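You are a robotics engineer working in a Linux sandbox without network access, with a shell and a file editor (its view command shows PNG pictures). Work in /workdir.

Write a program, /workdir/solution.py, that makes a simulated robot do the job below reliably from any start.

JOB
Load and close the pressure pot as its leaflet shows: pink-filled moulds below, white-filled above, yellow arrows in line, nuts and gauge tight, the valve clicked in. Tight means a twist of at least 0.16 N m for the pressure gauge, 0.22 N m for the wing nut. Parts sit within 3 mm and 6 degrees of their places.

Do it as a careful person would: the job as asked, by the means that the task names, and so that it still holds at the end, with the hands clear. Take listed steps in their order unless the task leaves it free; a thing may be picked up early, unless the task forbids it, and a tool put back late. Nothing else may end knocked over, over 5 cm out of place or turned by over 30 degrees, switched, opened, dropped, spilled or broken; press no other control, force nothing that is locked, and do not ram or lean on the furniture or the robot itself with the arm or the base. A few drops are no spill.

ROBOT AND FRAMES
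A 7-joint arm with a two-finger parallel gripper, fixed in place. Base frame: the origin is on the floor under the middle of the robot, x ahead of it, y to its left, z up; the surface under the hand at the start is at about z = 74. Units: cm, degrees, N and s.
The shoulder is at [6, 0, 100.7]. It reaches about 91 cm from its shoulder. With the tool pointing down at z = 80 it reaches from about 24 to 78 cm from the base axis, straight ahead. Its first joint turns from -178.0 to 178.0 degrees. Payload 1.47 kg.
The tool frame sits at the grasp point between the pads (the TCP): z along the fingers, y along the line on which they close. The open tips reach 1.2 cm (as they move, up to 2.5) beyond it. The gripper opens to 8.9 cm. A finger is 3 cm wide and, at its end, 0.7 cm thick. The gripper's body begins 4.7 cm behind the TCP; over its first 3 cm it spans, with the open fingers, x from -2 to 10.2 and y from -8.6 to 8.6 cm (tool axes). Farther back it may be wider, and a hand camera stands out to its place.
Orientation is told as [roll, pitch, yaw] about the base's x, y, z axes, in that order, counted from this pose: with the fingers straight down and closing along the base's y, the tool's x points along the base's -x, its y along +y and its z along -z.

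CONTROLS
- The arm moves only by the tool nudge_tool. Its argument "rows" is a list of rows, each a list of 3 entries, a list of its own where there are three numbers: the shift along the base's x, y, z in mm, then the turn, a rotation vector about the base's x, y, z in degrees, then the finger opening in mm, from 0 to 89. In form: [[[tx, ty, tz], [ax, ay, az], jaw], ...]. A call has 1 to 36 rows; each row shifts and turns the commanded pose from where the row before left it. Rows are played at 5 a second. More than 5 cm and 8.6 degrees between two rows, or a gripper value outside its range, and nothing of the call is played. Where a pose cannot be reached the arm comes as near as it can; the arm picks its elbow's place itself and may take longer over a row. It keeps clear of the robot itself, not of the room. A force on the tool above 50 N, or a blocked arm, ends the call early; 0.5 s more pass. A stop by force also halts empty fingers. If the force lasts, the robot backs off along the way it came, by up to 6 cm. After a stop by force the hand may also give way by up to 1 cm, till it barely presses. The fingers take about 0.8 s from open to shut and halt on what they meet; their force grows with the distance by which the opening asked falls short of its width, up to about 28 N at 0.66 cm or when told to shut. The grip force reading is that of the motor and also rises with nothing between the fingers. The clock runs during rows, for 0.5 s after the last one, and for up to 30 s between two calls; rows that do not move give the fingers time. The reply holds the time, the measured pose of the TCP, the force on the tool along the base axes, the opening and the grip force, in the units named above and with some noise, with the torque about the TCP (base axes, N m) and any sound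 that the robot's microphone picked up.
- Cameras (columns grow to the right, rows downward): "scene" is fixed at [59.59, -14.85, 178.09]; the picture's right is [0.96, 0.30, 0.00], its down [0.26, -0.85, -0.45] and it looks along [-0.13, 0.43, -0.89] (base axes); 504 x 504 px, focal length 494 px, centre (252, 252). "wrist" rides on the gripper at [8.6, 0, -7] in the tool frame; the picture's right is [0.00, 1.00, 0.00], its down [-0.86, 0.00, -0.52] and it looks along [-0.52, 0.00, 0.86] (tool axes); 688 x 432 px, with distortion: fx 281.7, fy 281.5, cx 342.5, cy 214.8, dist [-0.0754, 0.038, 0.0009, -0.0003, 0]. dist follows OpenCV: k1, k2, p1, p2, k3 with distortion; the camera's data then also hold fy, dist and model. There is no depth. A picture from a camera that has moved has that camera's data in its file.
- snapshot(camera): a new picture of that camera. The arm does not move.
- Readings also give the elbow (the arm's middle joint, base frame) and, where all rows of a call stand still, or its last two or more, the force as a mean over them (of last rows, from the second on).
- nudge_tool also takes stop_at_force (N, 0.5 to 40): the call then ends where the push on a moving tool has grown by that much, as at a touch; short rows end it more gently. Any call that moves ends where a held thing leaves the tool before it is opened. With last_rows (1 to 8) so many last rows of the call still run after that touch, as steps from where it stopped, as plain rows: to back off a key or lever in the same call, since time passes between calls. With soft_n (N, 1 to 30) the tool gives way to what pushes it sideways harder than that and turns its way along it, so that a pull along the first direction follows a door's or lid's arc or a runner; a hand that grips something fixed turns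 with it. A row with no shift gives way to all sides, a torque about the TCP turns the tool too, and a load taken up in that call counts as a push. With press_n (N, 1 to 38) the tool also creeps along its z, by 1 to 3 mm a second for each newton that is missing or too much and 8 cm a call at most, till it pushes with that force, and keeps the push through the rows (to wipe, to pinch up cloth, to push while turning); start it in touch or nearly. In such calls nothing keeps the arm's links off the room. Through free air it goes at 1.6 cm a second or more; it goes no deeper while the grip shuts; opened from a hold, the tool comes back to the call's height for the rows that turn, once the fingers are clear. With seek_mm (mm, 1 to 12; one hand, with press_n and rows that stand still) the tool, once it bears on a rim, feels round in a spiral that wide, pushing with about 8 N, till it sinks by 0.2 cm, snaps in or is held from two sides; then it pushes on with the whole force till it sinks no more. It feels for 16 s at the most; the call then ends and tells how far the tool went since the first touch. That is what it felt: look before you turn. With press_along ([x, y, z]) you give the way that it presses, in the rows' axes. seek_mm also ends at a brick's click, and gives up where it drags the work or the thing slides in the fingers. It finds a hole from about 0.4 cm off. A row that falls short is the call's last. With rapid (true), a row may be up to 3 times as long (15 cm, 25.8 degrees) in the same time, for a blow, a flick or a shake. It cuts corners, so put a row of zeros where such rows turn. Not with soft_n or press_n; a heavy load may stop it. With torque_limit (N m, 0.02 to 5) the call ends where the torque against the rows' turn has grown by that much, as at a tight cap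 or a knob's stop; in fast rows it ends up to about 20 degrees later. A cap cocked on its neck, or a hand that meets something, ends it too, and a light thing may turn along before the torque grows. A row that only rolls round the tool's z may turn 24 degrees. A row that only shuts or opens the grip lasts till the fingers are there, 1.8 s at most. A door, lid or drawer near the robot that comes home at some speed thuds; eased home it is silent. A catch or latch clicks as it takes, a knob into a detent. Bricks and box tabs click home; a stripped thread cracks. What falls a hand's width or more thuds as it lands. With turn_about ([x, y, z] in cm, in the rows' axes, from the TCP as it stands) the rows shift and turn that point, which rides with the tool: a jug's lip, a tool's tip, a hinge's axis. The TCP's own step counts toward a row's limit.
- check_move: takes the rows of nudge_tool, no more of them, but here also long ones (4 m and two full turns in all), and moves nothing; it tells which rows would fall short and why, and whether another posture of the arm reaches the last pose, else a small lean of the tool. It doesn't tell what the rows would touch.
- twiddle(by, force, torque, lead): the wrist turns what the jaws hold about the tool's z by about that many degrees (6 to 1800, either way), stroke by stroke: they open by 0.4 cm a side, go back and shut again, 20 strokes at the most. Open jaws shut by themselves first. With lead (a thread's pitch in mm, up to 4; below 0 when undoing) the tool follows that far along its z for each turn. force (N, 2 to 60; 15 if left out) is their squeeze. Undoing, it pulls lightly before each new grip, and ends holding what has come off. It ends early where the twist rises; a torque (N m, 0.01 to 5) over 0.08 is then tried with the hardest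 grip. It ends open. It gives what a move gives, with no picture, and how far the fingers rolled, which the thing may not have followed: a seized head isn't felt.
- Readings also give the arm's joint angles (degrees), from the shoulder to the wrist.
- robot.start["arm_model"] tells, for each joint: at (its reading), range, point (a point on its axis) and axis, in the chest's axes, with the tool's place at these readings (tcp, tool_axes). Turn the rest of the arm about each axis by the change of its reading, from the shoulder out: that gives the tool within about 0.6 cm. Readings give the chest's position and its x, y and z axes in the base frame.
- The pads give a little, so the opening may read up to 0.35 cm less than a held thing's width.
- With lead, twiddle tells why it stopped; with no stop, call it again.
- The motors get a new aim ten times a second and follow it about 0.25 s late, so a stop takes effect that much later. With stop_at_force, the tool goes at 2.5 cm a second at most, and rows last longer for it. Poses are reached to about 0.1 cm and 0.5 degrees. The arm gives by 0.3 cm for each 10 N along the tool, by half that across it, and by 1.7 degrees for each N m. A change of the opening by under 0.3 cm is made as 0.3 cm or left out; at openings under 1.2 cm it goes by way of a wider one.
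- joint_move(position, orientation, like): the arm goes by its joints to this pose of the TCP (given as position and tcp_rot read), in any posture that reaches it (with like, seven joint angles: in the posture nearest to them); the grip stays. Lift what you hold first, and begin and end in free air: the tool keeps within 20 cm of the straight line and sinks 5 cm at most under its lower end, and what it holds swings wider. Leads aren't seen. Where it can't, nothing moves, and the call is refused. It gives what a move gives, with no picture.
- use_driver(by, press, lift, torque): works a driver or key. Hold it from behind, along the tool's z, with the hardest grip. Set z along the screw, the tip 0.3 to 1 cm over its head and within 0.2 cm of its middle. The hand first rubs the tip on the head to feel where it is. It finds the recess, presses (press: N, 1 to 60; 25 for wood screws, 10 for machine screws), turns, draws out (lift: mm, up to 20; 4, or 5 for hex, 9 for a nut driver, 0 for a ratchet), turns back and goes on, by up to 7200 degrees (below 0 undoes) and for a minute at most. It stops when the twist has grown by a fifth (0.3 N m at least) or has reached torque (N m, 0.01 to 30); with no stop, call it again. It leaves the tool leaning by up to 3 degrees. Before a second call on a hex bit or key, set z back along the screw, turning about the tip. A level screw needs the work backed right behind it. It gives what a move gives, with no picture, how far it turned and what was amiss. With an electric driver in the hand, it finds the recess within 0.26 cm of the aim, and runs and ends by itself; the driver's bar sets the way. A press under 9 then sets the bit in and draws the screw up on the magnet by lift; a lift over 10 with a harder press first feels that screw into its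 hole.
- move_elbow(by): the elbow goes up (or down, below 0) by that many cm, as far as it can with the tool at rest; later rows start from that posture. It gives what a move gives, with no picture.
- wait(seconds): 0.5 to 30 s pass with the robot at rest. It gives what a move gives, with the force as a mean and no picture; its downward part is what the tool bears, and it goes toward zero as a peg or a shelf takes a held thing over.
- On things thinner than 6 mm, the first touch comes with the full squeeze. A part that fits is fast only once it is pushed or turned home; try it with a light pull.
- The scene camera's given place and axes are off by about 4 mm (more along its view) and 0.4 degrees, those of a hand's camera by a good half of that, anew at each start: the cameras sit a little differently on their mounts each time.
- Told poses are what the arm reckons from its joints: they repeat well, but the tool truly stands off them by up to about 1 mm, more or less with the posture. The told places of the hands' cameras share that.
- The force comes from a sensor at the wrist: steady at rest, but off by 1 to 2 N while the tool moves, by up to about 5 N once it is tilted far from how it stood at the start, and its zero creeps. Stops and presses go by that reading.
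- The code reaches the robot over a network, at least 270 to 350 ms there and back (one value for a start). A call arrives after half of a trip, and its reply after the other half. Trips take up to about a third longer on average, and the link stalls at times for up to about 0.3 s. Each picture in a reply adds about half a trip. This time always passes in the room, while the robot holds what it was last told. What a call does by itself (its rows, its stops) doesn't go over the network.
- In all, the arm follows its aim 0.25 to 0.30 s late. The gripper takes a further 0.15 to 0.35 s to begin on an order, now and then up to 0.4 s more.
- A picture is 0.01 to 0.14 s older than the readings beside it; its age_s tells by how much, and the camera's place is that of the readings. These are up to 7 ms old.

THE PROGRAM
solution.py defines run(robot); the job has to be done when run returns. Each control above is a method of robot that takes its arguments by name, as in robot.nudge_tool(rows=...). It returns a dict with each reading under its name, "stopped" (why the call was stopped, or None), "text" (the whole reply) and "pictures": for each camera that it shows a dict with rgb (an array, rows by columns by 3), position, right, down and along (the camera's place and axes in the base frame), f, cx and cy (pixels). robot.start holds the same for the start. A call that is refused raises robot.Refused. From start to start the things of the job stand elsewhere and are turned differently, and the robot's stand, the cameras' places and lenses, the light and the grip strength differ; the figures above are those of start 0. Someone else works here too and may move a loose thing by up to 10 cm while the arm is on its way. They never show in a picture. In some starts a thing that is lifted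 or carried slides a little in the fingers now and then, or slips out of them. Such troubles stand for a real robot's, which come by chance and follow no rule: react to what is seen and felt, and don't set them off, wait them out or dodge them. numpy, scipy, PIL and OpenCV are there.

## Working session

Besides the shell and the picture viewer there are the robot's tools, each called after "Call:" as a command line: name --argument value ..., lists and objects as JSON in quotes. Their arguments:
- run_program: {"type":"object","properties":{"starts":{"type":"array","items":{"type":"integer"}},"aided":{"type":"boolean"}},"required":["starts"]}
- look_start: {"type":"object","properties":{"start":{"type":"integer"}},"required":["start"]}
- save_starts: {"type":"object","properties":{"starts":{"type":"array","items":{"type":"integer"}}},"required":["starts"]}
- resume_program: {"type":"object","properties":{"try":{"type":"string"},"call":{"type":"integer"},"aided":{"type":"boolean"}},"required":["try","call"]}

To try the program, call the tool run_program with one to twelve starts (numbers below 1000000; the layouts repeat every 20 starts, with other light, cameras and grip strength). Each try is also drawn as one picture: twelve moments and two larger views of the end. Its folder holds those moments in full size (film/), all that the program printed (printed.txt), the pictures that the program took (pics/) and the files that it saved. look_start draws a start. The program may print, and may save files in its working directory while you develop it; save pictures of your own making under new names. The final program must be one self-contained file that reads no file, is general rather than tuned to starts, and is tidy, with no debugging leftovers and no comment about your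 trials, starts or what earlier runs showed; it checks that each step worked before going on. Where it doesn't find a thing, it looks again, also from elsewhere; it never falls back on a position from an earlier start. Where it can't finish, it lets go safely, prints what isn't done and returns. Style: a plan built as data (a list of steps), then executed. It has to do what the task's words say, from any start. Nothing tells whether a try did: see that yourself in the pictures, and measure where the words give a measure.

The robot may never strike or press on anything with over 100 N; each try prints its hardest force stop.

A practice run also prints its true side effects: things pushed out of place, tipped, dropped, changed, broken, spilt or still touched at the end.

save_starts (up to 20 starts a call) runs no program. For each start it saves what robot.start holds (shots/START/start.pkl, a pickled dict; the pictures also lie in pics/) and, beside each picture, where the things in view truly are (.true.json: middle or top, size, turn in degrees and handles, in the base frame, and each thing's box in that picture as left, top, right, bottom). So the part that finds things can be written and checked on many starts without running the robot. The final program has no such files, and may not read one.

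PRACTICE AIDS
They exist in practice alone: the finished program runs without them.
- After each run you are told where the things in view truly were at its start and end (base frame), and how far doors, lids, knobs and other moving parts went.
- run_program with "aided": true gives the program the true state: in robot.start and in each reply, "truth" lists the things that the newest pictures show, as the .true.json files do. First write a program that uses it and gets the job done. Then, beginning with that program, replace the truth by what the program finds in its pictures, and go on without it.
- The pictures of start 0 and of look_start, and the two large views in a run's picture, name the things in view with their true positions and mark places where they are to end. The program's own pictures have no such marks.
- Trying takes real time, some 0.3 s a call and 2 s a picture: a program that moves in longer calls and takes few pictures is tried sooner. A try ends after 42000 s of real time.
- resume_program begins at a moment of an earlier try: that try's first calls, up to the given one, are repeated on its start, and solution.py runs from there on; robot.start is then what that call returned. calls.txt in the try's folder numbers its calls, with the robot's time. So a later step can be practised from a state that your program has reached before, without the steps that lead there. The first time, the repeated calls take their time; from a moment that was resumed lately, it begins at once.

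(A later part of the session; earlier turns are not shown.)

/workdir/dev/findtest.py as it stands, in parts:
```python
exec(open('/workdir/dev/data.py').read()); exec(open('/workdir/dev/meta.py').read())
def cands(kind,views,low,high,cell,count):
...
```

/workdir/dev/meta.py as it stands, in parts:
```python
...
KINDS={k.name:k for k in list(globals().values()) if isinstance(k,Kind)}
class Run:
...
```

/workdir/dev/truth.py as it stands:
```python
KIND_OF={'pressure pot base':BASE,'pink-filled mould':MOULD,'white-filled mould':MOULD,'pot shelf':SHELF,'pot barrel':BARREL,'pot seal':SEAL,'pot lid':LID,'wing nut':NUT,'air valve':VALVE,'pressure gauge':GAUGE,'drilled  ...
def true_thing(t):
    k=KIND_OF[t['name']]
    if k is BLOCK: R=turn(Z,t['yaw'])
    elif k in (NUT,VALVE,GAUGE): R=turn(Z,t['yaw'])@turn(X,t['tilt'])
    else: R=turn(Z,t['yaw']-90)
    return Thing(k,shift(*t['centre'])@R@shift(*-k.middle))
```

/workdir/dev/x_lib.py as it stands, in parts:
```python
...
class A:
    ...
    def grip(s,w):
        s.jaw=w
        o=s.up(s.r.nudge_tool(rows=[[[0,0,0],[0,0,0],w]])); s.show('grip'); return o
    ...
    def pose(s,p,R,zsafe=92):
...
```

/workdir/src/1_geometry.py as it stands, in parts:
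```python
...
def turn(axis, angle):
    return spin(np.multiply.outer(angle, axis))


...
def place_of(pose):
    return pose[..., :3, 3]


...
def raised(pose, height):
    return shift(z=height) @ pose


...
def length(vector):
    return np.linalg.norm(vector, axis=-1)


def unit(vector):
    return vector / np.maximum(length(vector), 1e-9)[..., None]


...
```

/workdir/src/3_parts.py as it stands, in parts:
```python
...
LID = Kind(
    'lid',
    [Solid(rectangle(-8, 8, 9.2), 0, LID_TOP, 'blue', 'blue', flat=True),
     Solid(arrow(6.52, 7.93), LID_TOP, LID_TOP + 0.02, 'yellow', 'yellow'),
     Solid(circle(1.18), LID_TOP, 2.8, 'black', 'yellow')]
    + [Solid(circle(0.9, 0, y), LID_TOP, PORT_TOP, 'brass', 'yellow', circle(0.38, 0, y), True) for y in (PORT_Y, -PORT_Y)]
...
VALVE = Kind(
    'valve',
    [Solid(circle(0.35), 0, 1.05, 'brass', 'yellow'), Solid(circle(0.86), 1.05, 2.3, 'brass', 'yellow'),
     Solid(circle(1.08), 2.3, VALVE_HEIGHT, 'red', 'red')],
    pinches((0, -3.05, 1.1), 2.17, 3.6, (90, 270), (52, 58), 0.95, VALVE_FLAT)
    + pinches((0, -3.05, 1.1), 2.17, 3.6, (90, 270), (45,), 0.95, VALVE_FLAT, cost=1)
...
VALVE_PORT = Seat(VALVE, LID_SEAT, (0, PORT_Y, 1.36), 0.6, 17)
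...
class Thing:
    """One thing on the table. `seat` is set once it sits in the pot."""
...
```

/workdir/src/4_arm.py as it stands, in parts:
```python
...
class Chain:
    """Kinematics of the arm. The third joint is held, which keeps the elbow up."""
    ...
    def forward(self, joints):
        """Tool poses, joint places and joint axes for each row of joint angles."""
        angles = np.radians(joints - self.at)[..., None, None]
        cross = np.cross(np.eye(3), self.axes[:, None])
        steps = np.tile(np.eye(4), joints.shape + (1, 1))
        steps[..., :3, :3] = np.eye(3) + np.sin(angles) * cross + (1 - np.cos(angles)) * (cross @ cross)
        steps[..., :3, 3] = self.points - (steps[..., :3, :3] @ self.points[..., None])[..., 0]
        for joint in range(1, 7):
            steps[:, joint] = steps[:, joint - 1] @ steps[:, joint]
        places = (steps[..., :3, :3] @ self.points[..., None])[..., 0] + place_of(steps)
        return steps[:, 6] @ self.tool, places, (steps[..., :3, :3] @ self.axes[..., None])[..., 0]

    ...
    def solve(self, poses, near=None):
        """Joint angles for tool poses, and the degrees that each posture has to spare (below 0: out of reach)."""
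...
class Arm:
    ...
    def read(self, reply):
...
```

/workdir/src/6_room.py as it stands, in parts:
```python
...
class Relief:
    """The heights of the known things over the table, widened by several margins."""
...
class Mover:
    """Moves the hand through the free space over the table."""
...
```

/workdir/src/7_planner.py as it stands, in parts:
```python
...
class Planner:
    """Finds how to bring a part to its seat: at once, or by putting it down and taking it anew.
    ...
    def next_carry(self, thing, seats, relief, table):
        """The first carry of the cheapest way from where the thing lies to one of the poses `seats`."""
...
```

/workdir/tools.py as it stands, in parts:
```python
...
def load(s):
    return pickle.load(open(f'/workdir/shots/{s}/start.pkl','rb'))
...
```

Call:
run_program --starts '[0,1,2,3,4,5,6,7,13,15]' --aided true

```text
start 0: the program ran to its end; ended at 2376 s after 1243 calls; force stops 0; side effects: none; picture: runs/022_start0/film.png
truly, at the start (base frame, cm): pressure pot base middle [47.8, 49.3, 79.4], turned 135.0 degrees; pot shelf middle [17.4, 48.1, 76.9], turned -46.0 degrees; pink-filled mould middle [23.3, 36.2, 74.8], turned -40.0 degrees; pink-filled mould middle [40.7, 33.2, 74.8], turned 52.0 degrees; white-filled mould middle [34.1, 26.1, 74.8], turned -42.0 degrees; white-filled mould middle [34.3, 39.7, 74.8], turned -16.0 degrees; pot barrel middle [33.2, 63.6, 77.7], turned 42.0 degrees; pot seal middle [16.2, 77.1, 74.5], turned 152.0 degrees; pot lid middle [50.1, 17.0, 75.4], turned -136.0 degrees; pressure gauge middle [62.6, 42.8, 75.8], turned -6.0 degrees; air valve middle [75.5, 40.7, 75.1], turned -19.0 degrees; wing nut middle [63.9, -2.7, 74.8], turned 30.0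 degrees; wing nut middle [72.8, 27.5, 74.8], turned 137.0 degrees; wing nut middle [60.5, 3.6, 74.8], turned 104.0 degrees; wing nut middle [77.7, 22.8, 74.8], turned 2.0 degrees; drilled block middle [61.2, 32.9, 74.9], turned -45.0 degrees
truly, at the end (base frame, cm): pressure pot base middle [47.8, 49.3, 79.4], turned 136.0 degrees; pot barrel middle [47.3, 48.7, 78.9], turned 115.0 degrees; pot seal middle [47.2, 48.7, 82.5], turned 105.0 degrees; pot lid middle [47.3, 48.8, 84.5], turned 136.0 degrees; pressure gauge middle [62.6, 42.8, 75.8], turned -6.0 degrees; air valve middle [75.5, 41.2, 75.1], turned -16.0 degrees; wing nut middle [57.0, 47.5, 84.8], turned 165.0 degrees; wing nut middle [45.9, 58.4, 84.8], turned 136.0 degrees; wing nut middle [37.7, 50.2, 84.8], turned 124.0 degrees; wing nut middle [48.9, 39.2, 84.8], turned 124.0 degrees; pressure pot leaflet middle [60.1, 72.0, 87.3], turned -40.0 degrees; drilled block middle [61.2, 32.9, 74.9], turned -45.0 degrees
Stopped: it found no way there; nothing moved. Not done: put the valve []

start 1: the program ran to its end; ended at 2782 s after 1387 calls; force stops 0; side effects: none; picture: runs/022_start1/film.png
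truly, at the start (base frame, cm): pressure pot base middle [55.6, 19.4, 79.4], turned -101.0 degrees; pot shelf middle [36.5, 41.6, 76.9], turned -71.0 degrees; pink-filled mould middle [34.9, 24.6, 74.8], turned -89.0 degrees; pink-filled mould middle [41.6, 14.0, 74.8], turned -94.0 degrees; white-filled mould middle [33.0, 12.7, 74.8], turned -90.0 degrees; white-filled mould middle [41.6, 26.0, 74.8], turned -85.0 degrees; pot barrel middle [57.0, 40.9, 77.7], turned 4.0 degrees; pot seal middle [44.9, 63.7, 74.5], turned 136.0 degrees; pot lid middle [42.1, -4.9, 75.4], turned -74.0 degrees; pressure gauge middle [68.8, -23.5, 75.8], turned -146.0 degrees; air valve middle [65.2, -6.7, 75.1], turned -103.0 degrees; wing nut middle [41.3, -18.5, 74.8], turned -178.0 degrees; wing nut middle [63.9, -0.7, 74.8], turned 140.0 degrees; wing nut middle [60.0, -10.8, 74.8], turned -165.0 degrees; wing nut middle [73.7, -12.4, 74.8], turned -123.0 degrees; drilled block middle [56.5, 0.0, 74.9], turned -90.0 degrees
truly, at the end (base frame, cm): pressure pot base middle [55.9, 19.3, 79.4], turned -103.0 degrees; pot shelf middle [56.5, 19.2, 78.7], turned -103.0 degrees; pink-filled mould middle [53.3, 19.8, 76.6], turned -103.0 degrees; white-filled mould middle [53.3, 19.9, 79.6], turned -103.0 degrees; pot barrel middle [56.6, 19.1, 78.9], turned -141.0 degrees; pot seal middle [56.6, 19.0, 82.5], turned -12.0 degrees; pot lid middle [56.5, 19.1, 84.5], turned -103.0 degrees; pressure gauge middle [66.8, -21.6, 76.1], turned -122.0 degrees; air valve middle [55.5, 14.7, 85.9], turned 104.0 degrees; wing nut middle [52.6, 28.1, 84.8], turned -108.0 degrees; wing nut middle [63.9, 25.5, 84.8], turned -109.0 degrees; wing nut middle [49.1, 12.8, 84.8], turned -130.0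 degrees; wing nut middle [60.4, 10.3, 84.8], turned -129.0 degrees; pressure pot leaflet middle [82.7, 24.7, 87.3], turned -92.0 degrees; drilled block middle [56.5, 0.0, 74.9], turned -90.0 degrees
Stopped: it found no way there; nothing moved. Not done: put the gauge ['13:stopped in row 7: the held thing left the tool; the commande', '13:the wing nut slipped out', '24:stopped in row 6: the held thing left the tool; the commande', '24:the gauge slipped out']

start 2: the program ran to its end; ended at 2539 s after 1281 calls; force stops 0; side effects: none; picture: runs/022_start2/film.png
truly, at the start (base frame, cm): pressure pot base middle [50.6, 35.3, 79.4], turned -50.0 degrees; pot shelf middle [19.8, 34.1, 76.9], turned -57.0 degrees; pink-filled mould middle [27.6, 21.0, 74.8], turned -44.0 degrees; pink-filled mould middle [43.3, 16.2, 74.8], turned -76.0 degrees; white-filled mould middle [35.5, 11.3, 74.8], turned 145.0 degrees; white-filled mould middle [36.4, 28.8, 74.8], turned -38.0 degrees; pot barrel middle [33.2, 47.0, 77.7], turned 47.0 degrees; pot seal middle [17.7, 68.1, 74.5], turned 179.0 degrees; pot lid middle [55.5, 4.8, 75.4], turned -46.0 degrees; pressure gauge middle [81.0, 19.7, 75.8], turned 15.0 degrees; air valve middle [76.5, 10.9, 75.1], turned -151.0 degrees; wing nut middle [64.5, -13.2, 74.8], turned 98.0 degrees; wing nut middle [69.0, -2.4, 74.8], turned -6.0 degrees; wing nut middle [89.9, 7.9, 74.8], turned 60.0 degrees; wing nut middle [67.9, 23.2, 74.8], turned 79.0 degrees
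truly, at the end (base frame, cm): pressure pot base middle [50.6, 35.3, 79.4], turned -50.0 degrees; pot shelf middle [51.0, 35.7, 78.7], turned 129.0 degrees; pot barrel middle [51.2, 35.6, 78.9], turned 54.0 degrees; pot seal middle [51.2, 35.6, 82.5], turned 53.0 degrees; pot lid middle [51.1, 35.6, 84.5], turned -51.0 degrees; pressure gauge middle [81.0, 19.7, 75.8], turned 15.0 degrees; air valve middle [76.6, 10.7, 75.1], turned -143.0 degrees; wing nut middle [41.6, 38.0, 84.8], turned -99.0 degrees; wing nut middle [50.6, 45.4, 84.8], turned 142.0 degrees; wing nut middle [60.5, 33.3, 84.8], turned 133.0 degrees; wing nut middle [51.6, 25.9, 84.8], turned 104.0 degrees; pressure pot leaflet middle [62.4, 55.1, 87.3], turned -50.0 degrees; drilled block middle [61.2, 18.7, 74.9], turned -45.0 degrees
Stopped: it found no way there; nothing moved. Not done: put the valve ['5:stopped in row 6: the held thing left the tool; the commande', '5:the mould slipped out', '17:the wing nut does not sit in its place', '17:the wing nut does not sit in its place']

start 3: the program ran to its end; ended at 2620 s after 1403 calls; force stops 0; side effects: none; picture: runs/022_start3/film.png
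truly, at the start (base frame, cm): pressure pot base middle [49.1, 43.3, 79.4], turned -52.0 degrees; pot shelf middle [21.4, 42.0, 76.9], turned -50.0 degrees; pink-filled mould middle [25.0, 26.7, 74.8], turned -47.0 degrees; pink-filled mould middle [44.7, 21.1, 74.8], turned 42.0 degrees; white-filled mould middle [36.9, 24.0, 74.8], turned 72.0 degrees; white-filled mould middle [32.1, 34.1, 74.8], turned -53.0 degrees; pot barrel middle [33.2, 55.1, 77.7], turned 45.0 degrees; pot seal middle [9.5, 67.8, 74.5], turned 103.0 degrees; pot lid middle [55.6, 5.6, 75.4], turned 139.0 degrees; pressure gauge middle [61.8, 19.0, 75.8], turned -7.0 degrees; air valve middle [67.3, 30.6, 75.1], turned -19.0 degrees; wing nut middle [71.6, -0.3, 74.8], turned 169.0 degrees; wing nut middle [77.2, 24.0, 74.8], turned -87.0 degrees; wing nut middle [62.2, 37.0, 74.8], turned -119.0 degrees; wing nut middle [64.9, -13.2, 74.8], turned -72.0 degrees
truly, at the end (base frame, cm): pressure pot base middle [49.1, 43.3, 79.4], turned -53.0 degrees; pot shelf middle [49.6, 43.6, 78.7], turned 128.0 degrees; pot barrel middle [49.6, 43.6, 78.9], turned 67.0 degrees; pot seal middle [49.6, 43.6, 82.5], turned 23.0 degrees; pot lid middle [49.7, 43.6, 84.5], turned -53.0 degrees; pressure gauge middle [61.8, 19.0, 75.8], turned -7.0 degrees; air valve middle [56.0, 6.1, 75.1], turned 103.0 degrees; wing nut middle [59.0, 41.0, 84.8], turned 95.0 degrees; wing nut middle [49.7, 33.9, 84.8], turned -124.0 degrees; wing nut middle [49.5, 53.4, 84.8], turned 109.0 degrees; wing nut middle [40.3, 46.3, 84.8], turned -17.0 degrees; pressure pot leaflet middle [66.0, 61.1, 87.3], turned -49.0 degrees; drilled block middle [61.1, 24.5, 74.9], turned -42.0 degrees
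Stopped: it found no way there; nothing moved. Not done: put the valve ['15:the fingers did not get hold of the wing nut']

start 4: the program ran to its end; ended at 2347 s after 1157 calls; force stops 0; side effects: none; picture: runs/022_start4/film.png
truly, at the start (base frame, cm): pressure pot base middle [58.7, 19.3, 79.4], turned -24.0 degrees; pot shelf middle [44.7, 43.8, 76.9], turned -94.0 degrees; pink-filled mould middle [32.2, 29.7, 74.8], turned -88.0 degrees; pink-filled mould middle [40.8, 13.3, 74.8], turned -95.0 degrees; white-filled mould middle [33.4, 18.2, 74.8], turned -90.0 degrees; white-filled mould middle [40.7, 26.2, 74.8], turned -91.0 degrees; pot barrel middle [63.3, 40.4, 77.7], turned 0.0 degrees; pot seal middle [51.7, 64.0, 74.5], turned -37.0 degrees; pot lid middle [40.5, -3.0, 75.4], turned -90.0 degrees; pressure gauge middle [70.6, -17.9, 75.8], turned 138.0 degrees; air valve middle [58.4, -28.0, 75.1], turned -140.0 degrees; wing nut middle [45.7, -23.3, 74.8], turned 9.0 degrees; wing nut middle [51.0, -16.5, 74.8], turned 110.0 degrees; wing nut middle [44.7, -31.4, 74.8], turned -158.0 degrees; wing nut middle [68.3, 3.5, 74.8], turned -53.0 degrees
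truly, at the end (base frame, cm): pressure pot base middle [58.6, 19.3, 79.4], turned -24.0 degrees; pot shelf middle [58.8, 19.9, 78.7], turned -24.0 degrees; pink-filled mould middle [60.2, 22.8, 76.6], turned 156.0 degrees; pot barrel middle [58.8, 19.9, 78.9], turned 126.0 degrees; pot seal middle [58.7, 19.9, 82.5], turned 2.0 degrees; pot lid middle [58.8, 20.0, 84.5], turned -24.0 degrees; pressure gauge middle [54.6, 21.8, 86.1], turned 2.0 degrees; air valve middle [63.0, 18.1, 85.9], turned -78.0 degrees; wing nut middle [68.3, 22.0, 84.8], turned 109.0 degrees; wing nut middle [54.1, 28.3, 84.8], turned -55.0 degrees; wing nut middle [49.3, 17.8, 84.8], turned -74.0 degrees; wing nut middle [63.6, 11.4, 84.8], turned 94.0 degrees; pressure pot leaflet middle [84.0, 27.0, 87.3], turned -94.0 degrees; drilled block middle [56.2, 0.0, 74.9], turned -93.0 degrees
The pressure pot is loaded and closed. ['17:the held thing left the tool; the commanded pose is now the ', '17:the wing nut slipped out']

start 5: the program ran to its end; ended at 497 s after 289 calls; force stops 0; side effects: none; picture: runs/022_start5/film.png
truly, at the start (base frame, cm): pressure pot base middle [41.9, 40.9, 79.4], turned -55.0 degrees; pot shelf middle [11.4, 41.2, 76.9], turned 135.0 degrees; pink-filled mould middle [18.6, 30.8, 74.8], turned -38.0 degrees; pink-filled mould middle [34.3, 23.9, 74.8], turned -33.0 degrees; white-filled mould middle [26.4, 20.2, 74.8], turned -55.0 degrees; white-filled mould middle [27.1, 33.4, 74.8], turned -44.0 degrees; pot barrel middle [28.3, 55.4, 77.7], turned 44.0 degrees; pot seal middle [4.0, 65.7, 74.5], turned 55.0 degrees; pot lid middle [44.9, 12.4, 75.4], turned -45.0 degrees; pressure gauge middle [71.2, 17.2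, 75.8], turned -15.0 degrees; air valve middle [49.9, -0.2, 75.1], turned 36.0 degrees; wing nut middle [60.5, 15.5, 74.8], turned -88.0 degrees; wing nut middle [71.9, 8.7, 74.8], turned -169.0 degrees; wing nut middle [60.9, 34.8, 74.8], turned -25.0 degrees; wing nut middle [62.4, 7.0, 74.8], turned -51.0 degrees
truly, at the end (base frame, cm): pressure pot base middle [41.9, 40.9, 79.4], turned -55.0 degrees; pot shelf middle [26.1, 45.6, 80.0], turned 48.0 degrees; pink-filled mould middle [39.7, 39.3, 76.6], turned 125.0 degrees; pink-filled mould middle [45.1, 43.1, 76.6], turned -55.0 degrees; white-filled mould middle [26.4, 20.2, 74.8], turned -55.0 degrees; white-filled mould middle [27.1, 33.4, 74.8], turned -44.0 degrees; pot barrel middle [28.3, 55.4, 77.7], turned 44.0 degrees; pot seal middle [4.0, 65.7, 74.5], turned 55.0 degrees; pot lid middle [44.9, 12.4, 75.4], turned -45.0 degrees; pressure gauge middle [71.2, 17.2, 75.8], turned -15.0 degrees; air valve middle [49.9, -0.2, 75.1], turned 36.0 degrees; wing nut middle [60.5, 15.5, 74.8], turned -88.0 degrees; wing nut middle [71.9, 8.7, 74.8], turned -169.0 degrees; wing nut middle [60.9, 34.8, 74.8], turned -25.0 degrees; wing nut middle [62.4, 7.0, 74.8], turned -51.0 degrees; pressure pot leaflet middle [61.3, 59.5, 87.3], turned -48.0 degrees
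Stopped: could not find the shelf. Not done: stand the shelf over them ['4:the held thing left the tool; the commanded pose is now the ', '4:the shelf slipped out', '4:could not find the shelf', '4:could not find the shelf', '4:could not find the shelf', '4:could not find the shelf']

start 6: the program ran to its end; ended at 1600 s after 770 calls; force stops 0; side effects: none; picture: runs/022_start6/film.png
truly, at the start (base frame, cm): pressure pot base middle [42.7, 49.8, 79.4], turned -45.0 degrees; pot shelf middle [15.4, 53.8, 76.9], turned -49.0 degrees; pink-filled mould middle [25.4, 38.9, 74.8], turned -35.0 degrees; pink-filled mould middle [36.1, 37.9, 74.8], turned -52.0 degrees; white-filled mould middle [32.0, 30.6, 74.8], turned -47.0 degrees; white-filled mould middle [28.1, 46.2, 74.8], turned -46.0 degrees; pot barrel middle [29.1, 64.9, 77.7], turned 45.0 degrees; pot seal middle [6.2, 74.5, 74.5], turned 174.0 degrees; pot lid middle [49.7, 25.2, 75.4], turned -40.0 degrees; pressure gauge middle [65.5, 10.5, 75.8], turned -105.0 degrees; air valve middle [51.4, 41.1, 75.1], turned 165.0 degrees; wing nut middle [59.9, 14.5, 74.8], turned -174.0 degrees; wing nut middle [67.2, 40.2, 74.8], turned -179.0 degrees; wing nut middle [60.6, 3.7, 74.8], turned -154.0 degrees; wing nut middle [55.5, 6.5, 74.8], turned 137.0 degrees; drilled block middle [57.6, 36.4, 74.9], turned -45.0 degrees
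truly, at the end (base frame, cm): pressure pot base middle [42.7, 49.8, 79.4], turned -45.0 degrees; pot shelf middle [43.2, 50.2, 78.7], turned 135.0 degrees; pink-filled mould middle [40.9, 47.8, 76.6], turned 137.0 degrees; pot barrel middle [43.2, 50.2, 78.9], turned 103.0 degrees; pot seal middle [43.2, 50.2, 82.5], turned 98.0 degrees; pot lid middle [43.2, 50.2, 84.5], turned -45.0 degrees; pressure gauge middle [65.5, 10.5, 75.8], turned -105.0 degrees; wing nut middle [41.7, 59.8, 84.9], turned 124.0 degrees; wing nut middle [44.5, 40.6, 84.9], turned 39.0 degrees; wing nut middle [60.6, 3.7, 74.8], turned -154.0 degrees; pressure pot leaflet middle [51.9, 76.8, 87.3], turned -52.0 degrees; drilled block middle [57.6, 36.4, 74.9], turned -45.0 degrees
Stopped: could not find the wing nut. Not done: put a wing nut on its ['4:stopped in row 6: the held thing left the tool; the commande', '4:the shelf slipped out', '4:stopped in row 5: the held thing left the tool; the commande', '4:the shelf slipped out', '15:the held thing left the tool; the commanded pose is now the ', '15:the wing nut slipped out', '15:the wing nut does not sit in its place', '15:could not find the wing nut']

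start 7: the program ran to its end; ended at 2591 s after 1336 calls; force stops 0; side effects: none; picture: runs/022_start7/film.png
truly, at the start (base frame, cm): pressure pot base middle [59.7, 41.8, 79.4], turned 40.0 degrees; pot shelf middle [27.3, 44.1, 76.9], turned 53.0 degrees; pink-filled mould middle [32.3, 29.4, 74.8], turned 172.0 degrees; pink-filled mould middle [49.8, 30.2, 74.8], turned 128.0 degrees; white-filled mould middle [43.1, 20.5, 74.8], turned 32.0 degrees; white-filled mould middle [37.9, 35.9, 74.8], turned -42.0 degrees; pot barrel middle [42.5, 57.8, 77.7], turned -124.0 degrees; pot seal middle [18.7, 66.3, 74.5], turned -45.0 degrees; pot lid middle [60.1, 14.4, 75.4], turned 42.0 degrees; pressure gauge middle [87.4, 15.2, 75.8], turned -104.0 degrees; air valve middle [62.4, -2.8, 75.1], turned -168.0 degrees; wing nut middle [75.3, -5.7, 74.8], turned 15.0 degrees; wing nut middle [80.9, 26.8, 74.8], turned -66.0 degrees; wing nut middle [73.5, 7.4, 74.8], turned 46.0 degrees; wing nut middle [69.3, 1.2, 74.8], turned -92.0 degrees
truly, at the end (base frame, cm): pressure pot base middle [59.7, 41.9, 79.4], turned 40.0 degrees; pot shelf middle [59.3, 42.4, 78.7], turned -140.0 degrees; pink-filled mould middle [61.4, 39.7, 76.6], turned 40.0 degrees; pot barrel middle [59.4, 42.3, 78.9], turned -146.0 degrees; pot seal middle [59.4, 42.3, 82.5], turned -80.0 degrees; pot lid middle [59.4, 42.3, 84.5], turned 40.0 degrees; pressure gauge middle [55.9, 39.4, 86.1], turned -71.0 degrees; air valve middle [62.9, 45.3, 86.0], turned -135.0 degrees; wing nut middle [57.1, 32.9, 84.8], turned -62.0 degrees; wing nut middle [69.0, 42.9, 84.8], turned 16.0 degrees; wing nut middle [49.6, 41.7, 84.8], turned 121.0 degrees; wing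 nut middle [61.5, 51.8, 84.8], turned 12.0 degrees; pressure pot leaflet middle [79.8, 54.1, 87.3], turned -42.0 degrees; drilled block middle [68.3, 25.8, 74.9], turned -45.0 degrees
The pressure pot is loaded and closed. ['15:stopped in row 7: the held thing left the tool; the commande', '15:the wing nut slipped out', '15:the fingers did not get hold of the wing nut', '17:stopped in row 4: the held thing left the tool; the commande', '17:the wing nut slipped out', '17:the wing nut slipped out']

start 13: the program ran to its end; ended at 2493 s after 1208 calls; force stops 0; side effects: none; picture: runs/022_start13/film.png
truly, at the start (base frame, cm): pressure pot base middle [52.3, 46.8, 79.4], turned -49.0 degrees; pot shelf middle [20.9, 44.9, 76.9], turned -44.0 degrees; pink-filled mould middle [29.4, 31.2, 74.8], turned -46.0 degrees; pink-filled mould middle [74.8, 35.0, 74.8], turned -65.0 degrees; white-filled mould middle [42.8, 31.2, 74.8], turned 39.0 degrees; white-filled mould middle [36.6, 37.6, 74.8], turned -32.0 degrees; pot barrel middle [36.3, 59.2, 77.7], turned 46.0 degrees; pot seal middle [21.8, 72.4, 74.5], turned 132.0 degrees; pot lid middle [53.6, 15.1, 75.4], turned -45.0 degrees; pressure gauge middle [57.5, 26.8, 76.1], turned 130.0 degrees; air valve middle [73.5, 25.1, 75.1], turned -107.0 degrees; wing nut middle [66.3, -2.2, 74.8], turned -25.0 degrees; wing nut middle [64.1, 38.0, 74.8], turned -150.0 degrees; wing nut middle [77.0, 17.0, 74.8], turned -174.0 degrees; wing nut middle [69.0, 16.4, 74.8], turned 148.0 degrees
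truly, at the end (base frame, cm): pressure pot base middle [52.3, 46.8, 79.4], turned -49.0 degrees; pot shelf middle [52.8, 47.2, 78.7], turned 131.0 degrees; pink-filled mould middle [50.3, 45.0, 76.6], turned 131.0 degrees; pot barrel middle [52.9, 47.1, 78.9], turned 115.0 degrees; pot seal middle [52.8, 47.2, 82.5], turned 96.0 degrees; pot lid middle [52.8, 47.3, 84.5], turned -49.0 degrees; pressure gauge middle [49.8, 50.8, 86.1], turned -133.0 degrees; air valve middle [55.8, 43.8, 85.9], turned -77.0 degrees; wing nut middle [43.3, 49.3, 84.8], turned 143.0 degrees; wing nut middle [53.5, 37.5, 84.8], turned -93.0 degrees; wing nut middle [62.2, 45.1, 84.8], turned -139.0 degrees; wing nut middle [52.0, 56.9, 84.8], turned -134.0 degrees; pressure pot leaflet middle [75.0, 58.1, 87.3], turned -50.0 degrees; drilled block middle [62.7, 28.9, 74.9], turned -52.0 degrees
The pressure pot is loaded and closed. []

start 15: the program ran to its end; ended at 2461 s after 1265 calls; force stops 0; side effects: none; picture: runs/022_start15/film.png
truly, at the start (base frame, cm): pressure pot base middle [50.0, 42.5, 79.4], turned -43.0 degrees; pot shelf middle [20.6, 45.5, 76.9], turned -106.0 degrees; pink-filled mould middle [32.8, 31.1, 74.8], turned -44.0 degrees; pink-filled mould middle [43.6, 29.0, 74.8], turned -38.0 degrees; white-filled mould middle [38.8, 22.5, 74.8], turned -60.0 degrees; white-filled mould middle [34.2, 38.1, 74.8], turned -40.0 degrees; pot barrel middle [34.1, 59.5, 77.7], turned 56.0 degrees; pot seal middle [12.1, 71.0, 74.5], turned 102.0 degrees; pot lid middle [53.6, 14.7, 75.4], turned -43.0 degrees; pressure gauge middle [70.5, 6.0, 75.8], turned 121.0 degrees; air valve middle [80.1, -0.2, 75.1], turned -175.0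 degrees; wing nut middle [65.4, -2.0, 74.8], turned 143.0 degrees; wing nut middle [73.1, 30.9, 74.8], turned 153.0 degrees; wing nut middle [60.9, 4.5, 74.8], turned 33.0 degrees; wing nut middle [80.8, 9.0, 74.8], turned 89.0 degrees
truly, at the end (base frame, cm): pressure pot base middle [50.0, 42.5, 79.4], turned -43.0 degrees; pot shelf middle [50.5, 42.9, 78.7], turned 137.0 degrees; pot barrel middle [50.4, 42.9, 78.9], turned -47.0 degrees; pot seal middle [50.3, 42.9, 82.5], turned 90.0 degrees; pot lid middle [50.5, 42.9, 84.5], turned -43.0 degrees; pressure gauge middle [70.5, 6.0, 75.8], turned 121.0 degrees; air valve middle [21.4, 52.0, 75.1], turned -27.0 degrees; wing nut middle [40.8, 44.1, 84.8], turned -82.0 degrees; wing nut middle [52.2, 33.4, 84.8], turned 169.0 degrees; wing nut middle [48.7, 52.5, 84.8], turned -165.0 degrees; wing nut middle [60.1, 41.8, 84.8], turned -8.0 degrees; pressure pot leaflet middle [69.2, 59.7, 87.3], turned -58.0 degrees; drilled block middle [64.7, 29.3, 74.9], turned -45.0 degrees
Stopped: it found no way there; nothing moved. Not done: put the valve ['17:the wing nut does not sit in its place']
```

```bash
cd /workdir; for s in 0 2 3 15; do echo "== $s"; dev/lg 022_start$s/ 22 22 c 2>/dev/null | head -0; f=runs/022_start$s/log.txt; awk '/^STEP 22/{p=1} p' $f | grep -v "fit#" | cut -c1-150 | grep -B4 -m1 REFUSED; awk '/^STEP 22/{p=1} p' $f | grep "next_carry\|= locate" | head -6; done; echo == 1;  awk '/^STEP 24/{p=1} p' runs/022_start1/log.txt | grep -v "fit#" | cut -c1-150 | grep -B4 -m1 REFUSED; grep -c REFUSED runs/022*/log.txt
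```

```text
== 0
   c1101 2106s wait {'seconds': 0.5} > (75.21 38.46 76.71) F(-1.5 0.4 2.4) Tz-0.12 w2.17  
   c1102 2108s nudge 6r (0.0 0.0 20.0) 0° j0 {'stop_at_force': 15} > (75.11 38.40 78.53) F(-1.1 0.2 -0.9) Tz-0.13 w2.17  
 > fit_in valve
   c1104 2110s nudge 8r (0.0 0.0 134.3) 0° j0  > (75.15 38.41 91.96) F(-1.0 0.3 -1.0) Tz-0.12 w2.17  
   REFUSED joint_move it found no way there; nothing moved
 = locate (75.50 40.55 75.10) pink0.00 err(-0.00 -0.15 0.00 0.00)
 > next_carry valve
 = next_carry cost7.4 w2.2 final1 tilt 52>38
 = locate (75.53 40.67 75.10) pink0.00 err(0.03 -0.13 0.00 0.00)
 > next_carry valve
 = next_carry cost7.4 w2.2 final1 tilt 52>38
== 2
   c1139 2268s wait {'seconds': 0.5} > (74.53 10.96 76.81) F(-0.1 0.0 1.3) Tz-0.07 w2.20  
   c1140 2270s nudge 6r (0.0 0.0 20.0) 0° j0 {'stop_at_force': 15} > (74.55 10.96 78.73) F(-0.4 0.1 -0.2) Tz-0.08 w2.20  
 > fit_in valve
   c1142 2273s nudge 8r (0.0 0.0 132.5) 0° j0  > (74.56 10.89 91.99) F(-0.1 0.2 -0.4) Tz-0.10 w2.20  
   REFUSED joint_move it found no way there; nothing moved
 = locate (76.56 10.88 75.10) pink0.00 err(0.06 -0.02 0.00 0.00)
 > next_carry valve
 = next_carry cost8.0 w2.2 final1 tilt 52>38
 = locate (76.58 10.53 75.10) pink0.00 err(0.08 -0.07 0.00 0.00)
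 > next_carry valve
 = next_carry cost8.0 w2.2 final1 tilt 52>38
== 3
   c1257 2368s wait {'seconds': 0.5} > (53.66 5.48 76.80) F(1.0 -1.1 1.6) Tz0.14 w2.15  
   c1258 2370s nudge 6r (0.0 0.0 20.0) 0° j0 {'stop_at_force': 15} > (53.72 5.48 78.73) F(1.2 -0.8 1.2) Tz0.13 w2.15  
 > fit_in valve
   c1260 2373s nudge 8r (0.0 0.0 132.4) 0° j0  > (53.70 5.45 92.00) F(1.1 -1.1 1.0) Tz0.16 w2.15  
   REFUSED joint_move it found no way there; nothing moved
 = locate (67.19 30.53 75.10) pink0.00 err(-0.11 -0.07 0.00 0.00)
 > next_carry valve
 = next_carry cost10.4 w2.2 final0 tilt 0>0
 = locate (55.79 5.88 75.10) pink0.00 err(-0.11 -0.02 0.00 0.00)
 > next_carry valve
 = next_carry cost6.9 w2.2 final1 tilt 52>38
== 15
   c1123 2202s wait {'seconds': 0.5} > (20.34 50.28 76.89) F(-0.1 -0.9 0.5) Tz0.03 w2.16  
   c1124 2204s nudge 6r (0.0 0.0 20.0) 0° j0 {'stop_at_force': 15} > (20.37 50.29 78.78) F(-0.2 -0.7 -0.1) Tz0.03 w2.16  
 > fit_in valve
   c1126 2208s nudge 10r (0.0 0.0 171.7) 0° j0  > (20.32 50.29 95.99) F(0.1 -0.9 -0.2) Tz0.06 w2.16  
   REFUSED joint_move it found no way there; nothing moved
 = locate (80.17 -0.12 75.10) pink0.00 err(0.07 0.08 0.00 0.00)
 > next_carry valve
 = next_carry cost11.6 w3.9 final0 tilt 20>20
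 = locate (21.04 52.23 75.10) pink0.00 err(-0.06 0.03 0.00 0.00)
 > next_carry valve
 = next_carry cost6.8 w2.2 final1 tilt 52>38
== 1
   c1285 2577s wait {'seconds': 0.5} > (65.58 -20.85 77.82) F(-0.9 0.9 0.1) Tz0.00 w4.15  
   c1286 2580s nudge 6r (0.0 0.0 20.0) 0° j0 {'stop_at_force': 15} > (65.55 -20.87 79.75) F(-0.8 0.7 -0.5) Tz0.01 w4.15  
 > fit_in gauge
   c1288 2583s nudge 9r (0.0 0.0 161.8) 0° j0  > (65.63 -20.86 95.94) F(-1.0 0.7 -0.6) Tz0.02 w4.15  
   REFUSED joint_move it found no way there; nothing moved
runs/022_start0/log.txt:5
runs/022_start1/log.txt:5
runs/022_start13/log.txt:1
runs/022_start15/log.txt:5
runs/022_start2/log.txt:5
runs/022_start3/log.txt:9
runs/022_start4/log.txt:0
runs/022_start5/log.txt:0
runs/022_start6/log.txt:0
runs/022_start7/log.txt:2
```

```bash
cd /workdir && for s in 3 7 13; do awk '/^STEP/{st=$2} /next_carry cost/{nc=$0} /REFUSED/{print FILENAME, st, nc}' runs/022_start$s/log.txt | uniq; done; dev/v <<'E'
exec(open('/workdir/dev/meta.py').read())
rows=[]
for s in (0,1,2,3,4,7,13,15):
    r=Run(f'022_start{s}'.replace('start1','start1') ) if s!=1 else None
    if r is None: continue
    ch=Chain(r.M['states'][2]['start']); C=r.M['calls']; ks=sorted(C)
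    for a,b in zip(ks,ks[1:]):
        if C[b][0]=='joint_move':
            q0,q1=np.array(C[a][2]['joint angles']),np.array(C[b][2]['joint angles'])
            P=place_of(ch.forward(np.linspace(q0,q1,40))[0]); d=unit(P[-1]-P[0]); t=np.clip((P-P[0])@d,0,length(P[-1]-P[0]))
            rows.append((length(P-P[0]-t[:,None]*d).max(),min(P[0,2],P[-1,2])-P[:,2].min(),np.abs(q1-np.array(C[b][1]['like'])).max(),np.abs(q1-q0)[4]))
R=np.array(rows); print(len(R)); print(np.sort(R,0)[-8:].round(1))
class FA: pass
for s in (0,2,3,15):
    r=Run(f'022_start{s}'); st=r.M['states'][22]; a=FA(); a.chain=ch=Chain(st['start']); pl=Planner(Mover(a))
    TH=[Thing(KINDS[k],p) for k,p,_,_ in r.M['end'] if p is not None]; v=[t for t in TH if t.kind is VALVE][0]; lid=[t for t in TH if t.kind is LID][0]
    rel=Relief([t for t in TH if t is not v]); c=pl.next_carry(v,lid.pose@VALVE_PORT.place@turn(Z,np.arange(0,360,15)),rel,st['table'])
    A,B=v.pose@c.grip.pose,c.goal@c.grip.pose
    q=ch.solve(np.array([raised(A,92-A[2,3]),raised(B,92-B[2,3])]))[0]
    P=place_of(ch.forward(np.linspace(q[0],q[1],40))[0]); d=unit(P[-1]-P[0]); t=np.clip((P-P[0])@d,0,length(P[-1]-P[0]))
    print(s,q.round(0).tolist(),length(P-P[0]-t[:,None]*d).max().round(1),(min(P[0,2],P[-1,2])-P[:,2].min()).round(1))
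E
```

```text
runs/022_start3/log.txt 11  = next_carry cost10.2 w3.8 final0 tilt 60>30
runs/022_start3/log.txt 13  = next_carry cost10.4 w3.8 final0 tilt 60>30
runs/022_start3/log.txt 22  = next_carry cost6.9 w2.2 final1 tilt 52>38
runs/022_start7/log.txt 15  = next_carry cost12.8 w3.8 final0 tilt 59>30
runs/022_start13/log.txt 13  = next_carry cost10.6 w3.8 final0 tilt 60>30
1046
[[ 15.6   5.6   7.8 126.2]
 [ 15.9   5.7   8.  127.8]
 [ 17.1   5.7   8.1 127.9]
 [ 17.4   6.3   8.1 129.1]
 [ 18.    6.9   8.2 129.9]
 [ 18.6   7.    9.6 137.3]
 [ 19.2   7.1  12.1 157.6]
 [ 20.3   7.4  29.2 163.2]]
0 [[19.0, 59.0, 0.0, 51.0, 57.0, 57.0, -90.0], [40.0, 39.0, 0.0, 75.0, 39.0, 75.0, 70.0]] 2.8 0.1
2 [[4.0, 29.0, 0.0, 100.0, -101.0, 4.0, 104.0], [18.0, 33.0, 0.0, 83.0, 36.0, 81.0, 58.0]] 5.6 4.3
3 [[1.0, -2.0, 0.0, 160.0, -14.0, -31.0, 7.0], [26.0, 35.0, 0.0, 81.0, 38.0, 76.0, 65.0]] 10.0 5.3
15 [[76.0, 4.0, 0.0, 153.0, 6.0, -30.0, -3.0], [25.0, 35.0, 0.0, 82.0, 40.0, 73.0, 68.0]] 6.9 5.4
```

```bash
cd /workdir && dev/lg 022_start5 4 4 c | cut -c1-170 | head -60
```

```text
STEP 4 stand the shelf over them call 82 t168 cpu26
   c83 171s joint  > (11.04 37.55 88.65) F(-.3 .1 -.2) Tz-.02 w8.84  
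 = locate (11.49 41.15 76.85) pink0.00 err(.09 -.05 -.05 -.32)
 = next_carry cost3.5 w1.2 final1 tilt 0>0
   c85 174s joint  > (11.54 41.18 83.25) F(.2 .2 .2) Tz0.00 w8.84  
   c86 176s nudge 1r (0 0 0) 0° j30  > (11.54 41.14 83.24) F(.1 .1 .1) Tz0.01 w3.00  
  fit#27 pick shelf [87] s0.96 n399 d(-.04 .09 0) (0 0 0) err(.04 .04 -.05 -.28)
   c88 178s nudge 1r (-1.0 1.0 -7.7) 0° j30  > (11.38 41.29 82.42) F(.2 .1 .2) Tz0.00 w3.00  
   c89 180s nudge 8r (.6 -.5 -22.3) 1° j30 {sf6} > (11.44 41.18 80.14) F(.3 -.1 0) Tz0.00 w3.00  
   c90 182s nudge 1r (0 0 0) 0° j0  > (11.45 41.16 80.17) F(.1 0 .4) Tz0.01 w1.29  
   c91 183s wait {'seconds': .5} > (11.46 41.17 80.17) F(.2 -.2 .9) Tz-.01 w1.29  
   c92 185s nudge 6r (0 0 20.0) 0° j0 {sf15} > (11.42 41.19 82.14) F(.2 .2 -.9) Tz0.00 w1.29  
 > fit_in shelf
  fit#28 sight shelf [93] s0.91 n315 d(-.05 -.02 0) (-.3 .2 .2) err(-.01 -.03 -.08 -.31)
  fit#29 sight shelf [93] s0.91 n315 d(-.05 -.02 0) (-.3 .1 .2) err(-.02 -.03 -.08 -.30)
   c94 188s nudge 7r (0 0 118.3) 0° j0  > (11.44 41.15 94.08) F(.1 .1 -1.1) Tz0.00 w1.29  
   c95 190s joint  > (23.47 43.80 94.72) F(1.7 -.6 -.1) Tz-.03 w0.00 the held thing left the tool; the commanded pose is now the measured o stopped: the held thing left t
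!! TROUBLE the held thing left the tool; the commanded pose is now the measured one
 > put_back
!! TROUBLE the shelf slipped out
   c96 192s nudge 4r (0 0 30.0) 0° j0  > (22.99 43.96 97.82) F(.2 .2 .3) Tz-.01 w0.00  
 > find_pot
   c97 194s nudge 1r (0 0 0) 0° j89  > (23.00 43.97 97.80) F(0 .3 .3) Tz-.01 w8.88  
   c98 197s joint  > (43.88 40.85 93.97) F(-.1 .1 .2) Tz-.01 w8.88  
   c100 201s joint  > (41.99 42.55 93.90) F(.4 0 .4) Tz0.01 w8.88  
  fit#30 track_pot base [99, 101] s0.97 n743 d(-.06 -.04 0) (0 0 0) err(-.01 -.15 .02 -.07)
   c102 204s joint  > (22.02 40.36 88.70) F(.6 .2 .3) Tz0.04 w8.88  
   c104 209s joint  > (50.16 -25.44 105.96) F(.1 .4 -.3) Tz-.04 w8.88  
   c106 212s joint  > (56.79 -4.54 106.03) F(0 .4 -.2) Tz-.03 w8.88  
   c108 214s joint  > (53.87 17.46 106.01) F(.4 .5 .6) Tz-.02 w8.88  
   c110 216s joint  > (42.13 36.00 106.02) F(.5 -.1 .1) Tz0.03 w8.88  
   c112 219s joint  > (23.44 47.85 105.96) F(.6 0 .3) Tz0.05 w8.88  
   c114 221s joint  > (1.67 50.81 105.96) F(.7 .1 .3) Tz0.06 w8.88  
   c116 227s joint  > (63.07 -18.49 106.02) F(.2 .3 -.1) Tz-.03 w8.88  
   c118 229s joint  > (65.52 7.46 105.93) F(.5 1.0 -.6) Tz-.06 w8.88  
   c120 231s joint  > (56.85 32.04 105.98) F(.4 .6 -.4) Tz-.02 w8.88  
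   c122 233s joint  > (38.72 50.35 105.99) F(.9 0 .2) Tz0.06 w8.88  
   c124 235s joint  > (14.19 59.51 106.01) F(.5 0 .4) Tz0.05 w8.88  
   c126 238s joint  > (-11.46 57.38 106.01) F(.6 -.2 0) Tz0.05 w8.88  
   c128 243s joint  > (37.33 -28.06 105.98) F(.1 .1 -.4) Tz-.02 w8.88  
   c130 246s joint  > (46.13 -12.36 105.95) F(.1 .1 0) Tz-.01 w8.88  
   c132 248s joint  > (47.53 5.82 106.04) F(.6 .1 -.2) Tz-.01 w8.88  
   c134 250s joint  > (41.19 22.83 106.02) F(.6 -.2 0) Tz0.03 w8.88  
   c136 252s joint  > (28.16 35.62 106.03) F(.7 .6 .4) Tz0.05 w8.88  
   c138 254s joint  > (10.99 41.59 106.02) F(.6 -.9 .4) Tz0.06 w8.88  
 = search_table missing ['shelf']
 > search_pot shelf
   c140 258s joint  > (42.28 40.96 89.73) F(.3 .3 -.5) Tz-.02 w8.88  
   c142 263s joint  > (42.33 40.87 89.81) F(.5 -.3 .2) Tz0.01 w8.88  
  fit#33 search_pot shelf [141, 143] s0.20 n933 d(.01 -.14 0) (0 0 1.5) err(16.29 -4.45 -2.10 77.78)
  fit#34 search_pot shelf [141, 143] s0.08 n928 d(-.12 .02 0) (0 0 -2.2) err(11.16 -3.28 -2.10 -37.35)
  fit#35 search_pot shelf [141, 143] s0.18 n933 d(.10 -.08 0) (0 0 2.3) err(16.38 -4.39 -1.43 78.54)
  fit#36 search_pot shelf [141, 143] s0.09 n852 d(-.05 .13 0) (0 0 -2.1) err(9.63 .82 -1.43 -20.10)
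 = search_pot False
!! TROUBLE could not find the shelf
 > put_back
   c144 266s nudge 4r (0 0 30.0) 0° j89  > (42.34 40.99 92.81) F(.6 0 .4) Tz0.02 w8.88  
 > find_pot
   c145 271s joint  > (43.83 40.78 93.92) F(.3 -.1 -.1) Tz0.00 w8.88  
   c147 275s joint  > (41.87 42.50 93.83) F(.4 -.1 .4) Tz0.02 w8.88  
```

```bash
cd /workdir && cat > dev/slips.py <<'E'
exec(open('/workdir/dev/meta.py').read())
import os
for d in sorted(sum([glob.glob(f'/workdir/runs/{p}*') for p in RUNS],[])):
    M=pickle.load(open(d+'/meta.pkl','rb')); C=M['calls']; ks=sorted(C); L=open(d+'/log.txt').read().split('\n')
    for i,l in enumerate(L):
        if 'slipped out' not in l: continue
        name=l.split('the ')[1].split(' slipped')[0]; n=int([x for x in L[:i] if x.startswith('   c')][-1].split()[0][1:]); step=[x for x in L[:i] if x.startswith('STEP')][-1].split()[1]
        o=C[n][2]; p=np.array(o['position']); land=None
        before=[m for m in sorted(M['pics']) if m<n][-1]
        for m in [m for m in sorted(M['pics']) if m>n][:12]:
            c=[t for t in M['pics'][m]['truth'] if KIND_OF.get(t['name']) and KIND_OF[t['name']].name==name and not any(length(np.array(t['centre'])-u['centre'])<.3 for q in M['pics'] if q<n-0 and q>n-60 for u in M['pics'][q]['truth'] if u['name']==t['name'] and name in('wing nut','mould'))]
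            if c: land=min(c,key=lambda t:length((np.array(t['centre'])-p)[:2])); break
        print(d.split('/')[-1],step,name,'c%d'%n,C[n][0][:5],p.round(0),'->',land and (land['centre'],'tilt',land['tilt'],'d%.1f'%length((np.array(land['centre'])-p)[:2])))
E
(echo "RUNS=['014','015','016','017','022']"; cat dev/slips.py) | dev/v 2>&1 | tail -30;  dev/lg 022_start6 15 15 | cut -c1-150 | head -70
```

```text
Traceback (most recent call last):
  File "/tmp/v_6435.py", line 8, in <module>
    M=pickle.load(open(d+'/meta.pkl','rb')); C=M['calls']; ks=sorted(C); L=open(d+'/log.txt').read().split('\n')
                  ~~~~^^^^^^^^^^^^^^^^^^^^
FileNotFoundError: [Errno 2] No such file or directory: '/workdir/runs/014_start1/meta.pkl'
STEP 15 put a nut on its stud call 516 t1070 cpu59
 = locate (55.41 6.43 74.78) pink0.00 err(-.09 -.07 -.02 .44)
 = next_carry cost14.5 w2.2 final0 tilt 0>0
  fit#127 pick nut [525] s0.82 n158 d(-.02 .07 0) (0 0 -.1) err(-.11 0 -.02 .38)
 > set_down
 = lower .14
 = locate (50.91 23.65 74.78) pink0.00 err(.01 -.15 -.02 -1.89)
 = next_carry cost10.3 w3.8 final0 tilt 60>30
  fit#129 pick nut [548] s0.82 n222 d(-.05 .01 0) (0 0 1.9) err(-.04 -.14 -.02 .03)
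 > set_down
 = lower .27
 = locate (51.93 23.96 75.09) pink0.00 err(-.07 -.14 0 .86)
 = next_carry cost3.8 w1.6 final1 tilt 0>0
  fit#131 pick nut [571] s0.70 n224 d(.17 -.08 0) (0 0 -1.3) err(.10 -.22 0 -.41)
 > fit_in nut
  fit#132 sight nut [577] s0.54 n121 d(-.02 .05 0) (-.6 -.4 .2) err(.15 -.17 -.04 -.48)
  fit#133 sight nut [577] s0.70 n118 d(-.31 .36 .39) (-1.4 -1.2 .5) err(-.15 .14 .35 -.17)
!! TROUBLE the held thing left the tool; the commanded pose is now the measured one
 > put_back
!! TROUBLE the nut slipped out
 > find_pot
  fit#134 track_pot lid [583, 585] s0.97 n605 d(-.07 .02 0) (0 0 .1) err(.09 -.15 .14 .13)
 = locate (52.94 26.73 75.09) pink0.00 err(-.06 -.17 0 -.48)
 = next_carry cost3.8 w1.6 final1 tilt 0>0
  fit#137 pick nut [593] s0.75 n170 d(-.04 .09 0) (0 0 .6) err(-.10 -.08 0 .10)
 > fit_in nut
  fit#138 sight nut [599] s0.59 n125 d(.03 -.03 0) (.3 .5 -.3) err(-.07 -.01 .05 -.10)
  fit#139 sight nut [599] s0.79 n119 d(.43 -.20 .38) (.7 1.1 -.6) err(.33 -.18 .44 -.37)
  fit#140 sight nut [603] s0.51 n124 d(.04 -.04 0) (-.3 1.2 -.3) err(-.04 -.17 .06 .04)
  fit#141 sight nut [603] s0.90 n171 d(.41 .14 .42) (-.7 2.8 -1.1) err(.33 .01 .48 -.75)
  fit#142 track_pot lid [603] s0.91 n115 d(-.05 0 0) (0 0 -.1) err(.03 -.15 .14 .06)
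 = lower .13
  fit#143 track_pot lid [610, 612] s0.90 n522 d(.03 -.01 0) (0 0 .1) err(.06 -.16 .14 .19)
  fit#144 inspect nut [610, 612] s0.20 n443 d(-.13 -.14 -.28) (4.5 -3.0 10.3) err(.96 -2.13 9.04 -21.73)
 = inspect s0.20 tilt5.1
!! TROUBLE the nut does not sit in its place
 > put_back
 > find_pot
  fit#145 track_pot lid [615, 617] s0.97 n546 d(.01 .01 0) (0 0 0) err(.08 -.15 .14 .16)
 > search_pot nut
  fit#146 search_pot nut [619, 621] s0.28 n452 d(-.26 -.85 0) (0 0 -9.4) err(-8.17 -3.71 -.36 67.09)
  fit#147 search_pot nut [619, 621] s0.15 n455 d(.33 -.04 0) (0 0 4.5) err(-10.78 -.70 -.36 80.96)
  fit#148 search_pot nut [619, 621] s0.29 n443 d(-.52 -.19 0) (.1 -.1 -10.5) err(-7.79 -3.56 -.67 71.52)
  fit#149 search_pot nut [619, 621] s0.20 n442 d(.15 -.36 0) (.1 0 .7) err(-11.16 -1.00 -.67 -82.91)
  fit#150 search_pot nut [619, 621] s0.32 n468 d(-.19 -.64 0) (0 0 27.4) err(-7.65 -3.70 -.75 80.60)
  fit#151 search_pot nut [619, 621] s0.22 n468 d(-.18 -.54 0) (0 0 -17.8) err(-11.37 -1.06 -.75 -87.02)
  fit#152 search_pot nut [619, 621] s0.30 n451 d(-.35 -.76 0) (0 0 -21.0) err(-8.26 -3.42 .31 69.33)
  fit#153 search_pot nut [619, 621] s0.19 n453 d(.21 -.50 0) (0 0 2.0) err(-11.10 -1.36 .31 -73.86)
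  fit#154 search_pot nut [619, 621] s0.24 n447 d(-.38 -.14 0) (.1 -.1 -9.3) err(-7.85 -3.31 0 72.66)
  fit#155 search_pot nut [619, 621] s0.22 n447 d(-.27 -.16 0) (-.1 .1 -11.4) err(-11.34 -.73 0 70.55)
  fit#156 search_pot nut [619, 621] s0.29 n468 d(-.35 -.53 0) (0 0 21.3) err(-7.81 -3.39 -.08 74.54)
  fit#157 search_pot nut [619, 621] s0.21 n468 d(-.07 -.48 0) (0 0 -16.4) err(-11.07 -1.00 -.08 -85.61)
  fit#158 search_pot nut [619, 621] s0.24 n454 d(.06 -.23 0) (0 0 28.5) err(-8.05 -2.09 3.43 -61.19)
  fit#159 search_pot nut [619, 621] s0.16 n452 d(-.15 .13 0) (0 0 4.1) err(-.86 -9.23 -4.97 18.57)
  fit#160 search_pot nut [619, 621] s0.34 n399 d(.89 .28 0) (-.5 .2 19.4) err(-8.15 -1.34 3.12 -71.39)
  fit#161 search_pot nut [619, 621] s0.22 n447 d(0 -.48 0) (.1 0 -9.5) err(-7.45 -2.85 3.12 -64.31)
  fit#162 search_pot nut [619, 621] s0.20 n470 d(.10 .11 0) (0 0 19.6) err(-8.66 -1.64 3.04 -85.63)
  fit#163 search_pot nut [619, 621] s0.28 n472 d(-.12 -.43 0) (0 0 19.6) err(-10.37 -.69 3.04 72.76)
  fit#164 search_pot nut [619, 621] s0.23 n451 d(-.21 -.38 0) (0 0 -22.0) err(-1.52 8.86 -.07 77.46)
  fit#165 search_pot nut [619, 621] s0.37 n442 d(-.29 -.13 0) (0 0 .3) err(-8.40 -7.89 -.07 28.62)
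  fit#166 search_pot nut [619, 621] s0.42 n454 d(.34 -.01 0) (0 0 9.6) err(-.71 9.52 -.38 -22.17)
  fit#167 search_pot nut [619, 621] s0.37 n409 d(.09 -.05 0) (-1.5 -2.9 11.9) err(-8.70 -9.00 -.38 -54.54)
  fit#168 search_pot nut [619, 621] s0.27 n470 d(.13 .36 0) (0 0 -6.9) err(-1.03 9.17 -.46 -74.75)
  fit#169 search_pot nut [619, 621] s0.40 n464 d(0 .14 0) (0 0 16.1) err(-8.64 -7.81 -.46 -57.48)
  fit#170 search_pot nut [619, 621] s0.32 n369 d(.29 -.14 -.83) (-8.9 -5.1 .8) err(1.25 -2.27 8.20 -20.30)
 = search_pot False
 = search_table missing ['nut']
 > search_pot nut
  fit#172 search_pot nut [661, 663] s0.34 n451 d(-.19 -.89 0) (0 0 -19.5) err(-8.11 -3.95 -.36 70.84)
  fit#173 search_pot nut [661, 663] s0.14 n455 d(.58 -.15 0) (0 0 7.1) err(-10.74 -.61 -.36 83.55)
```

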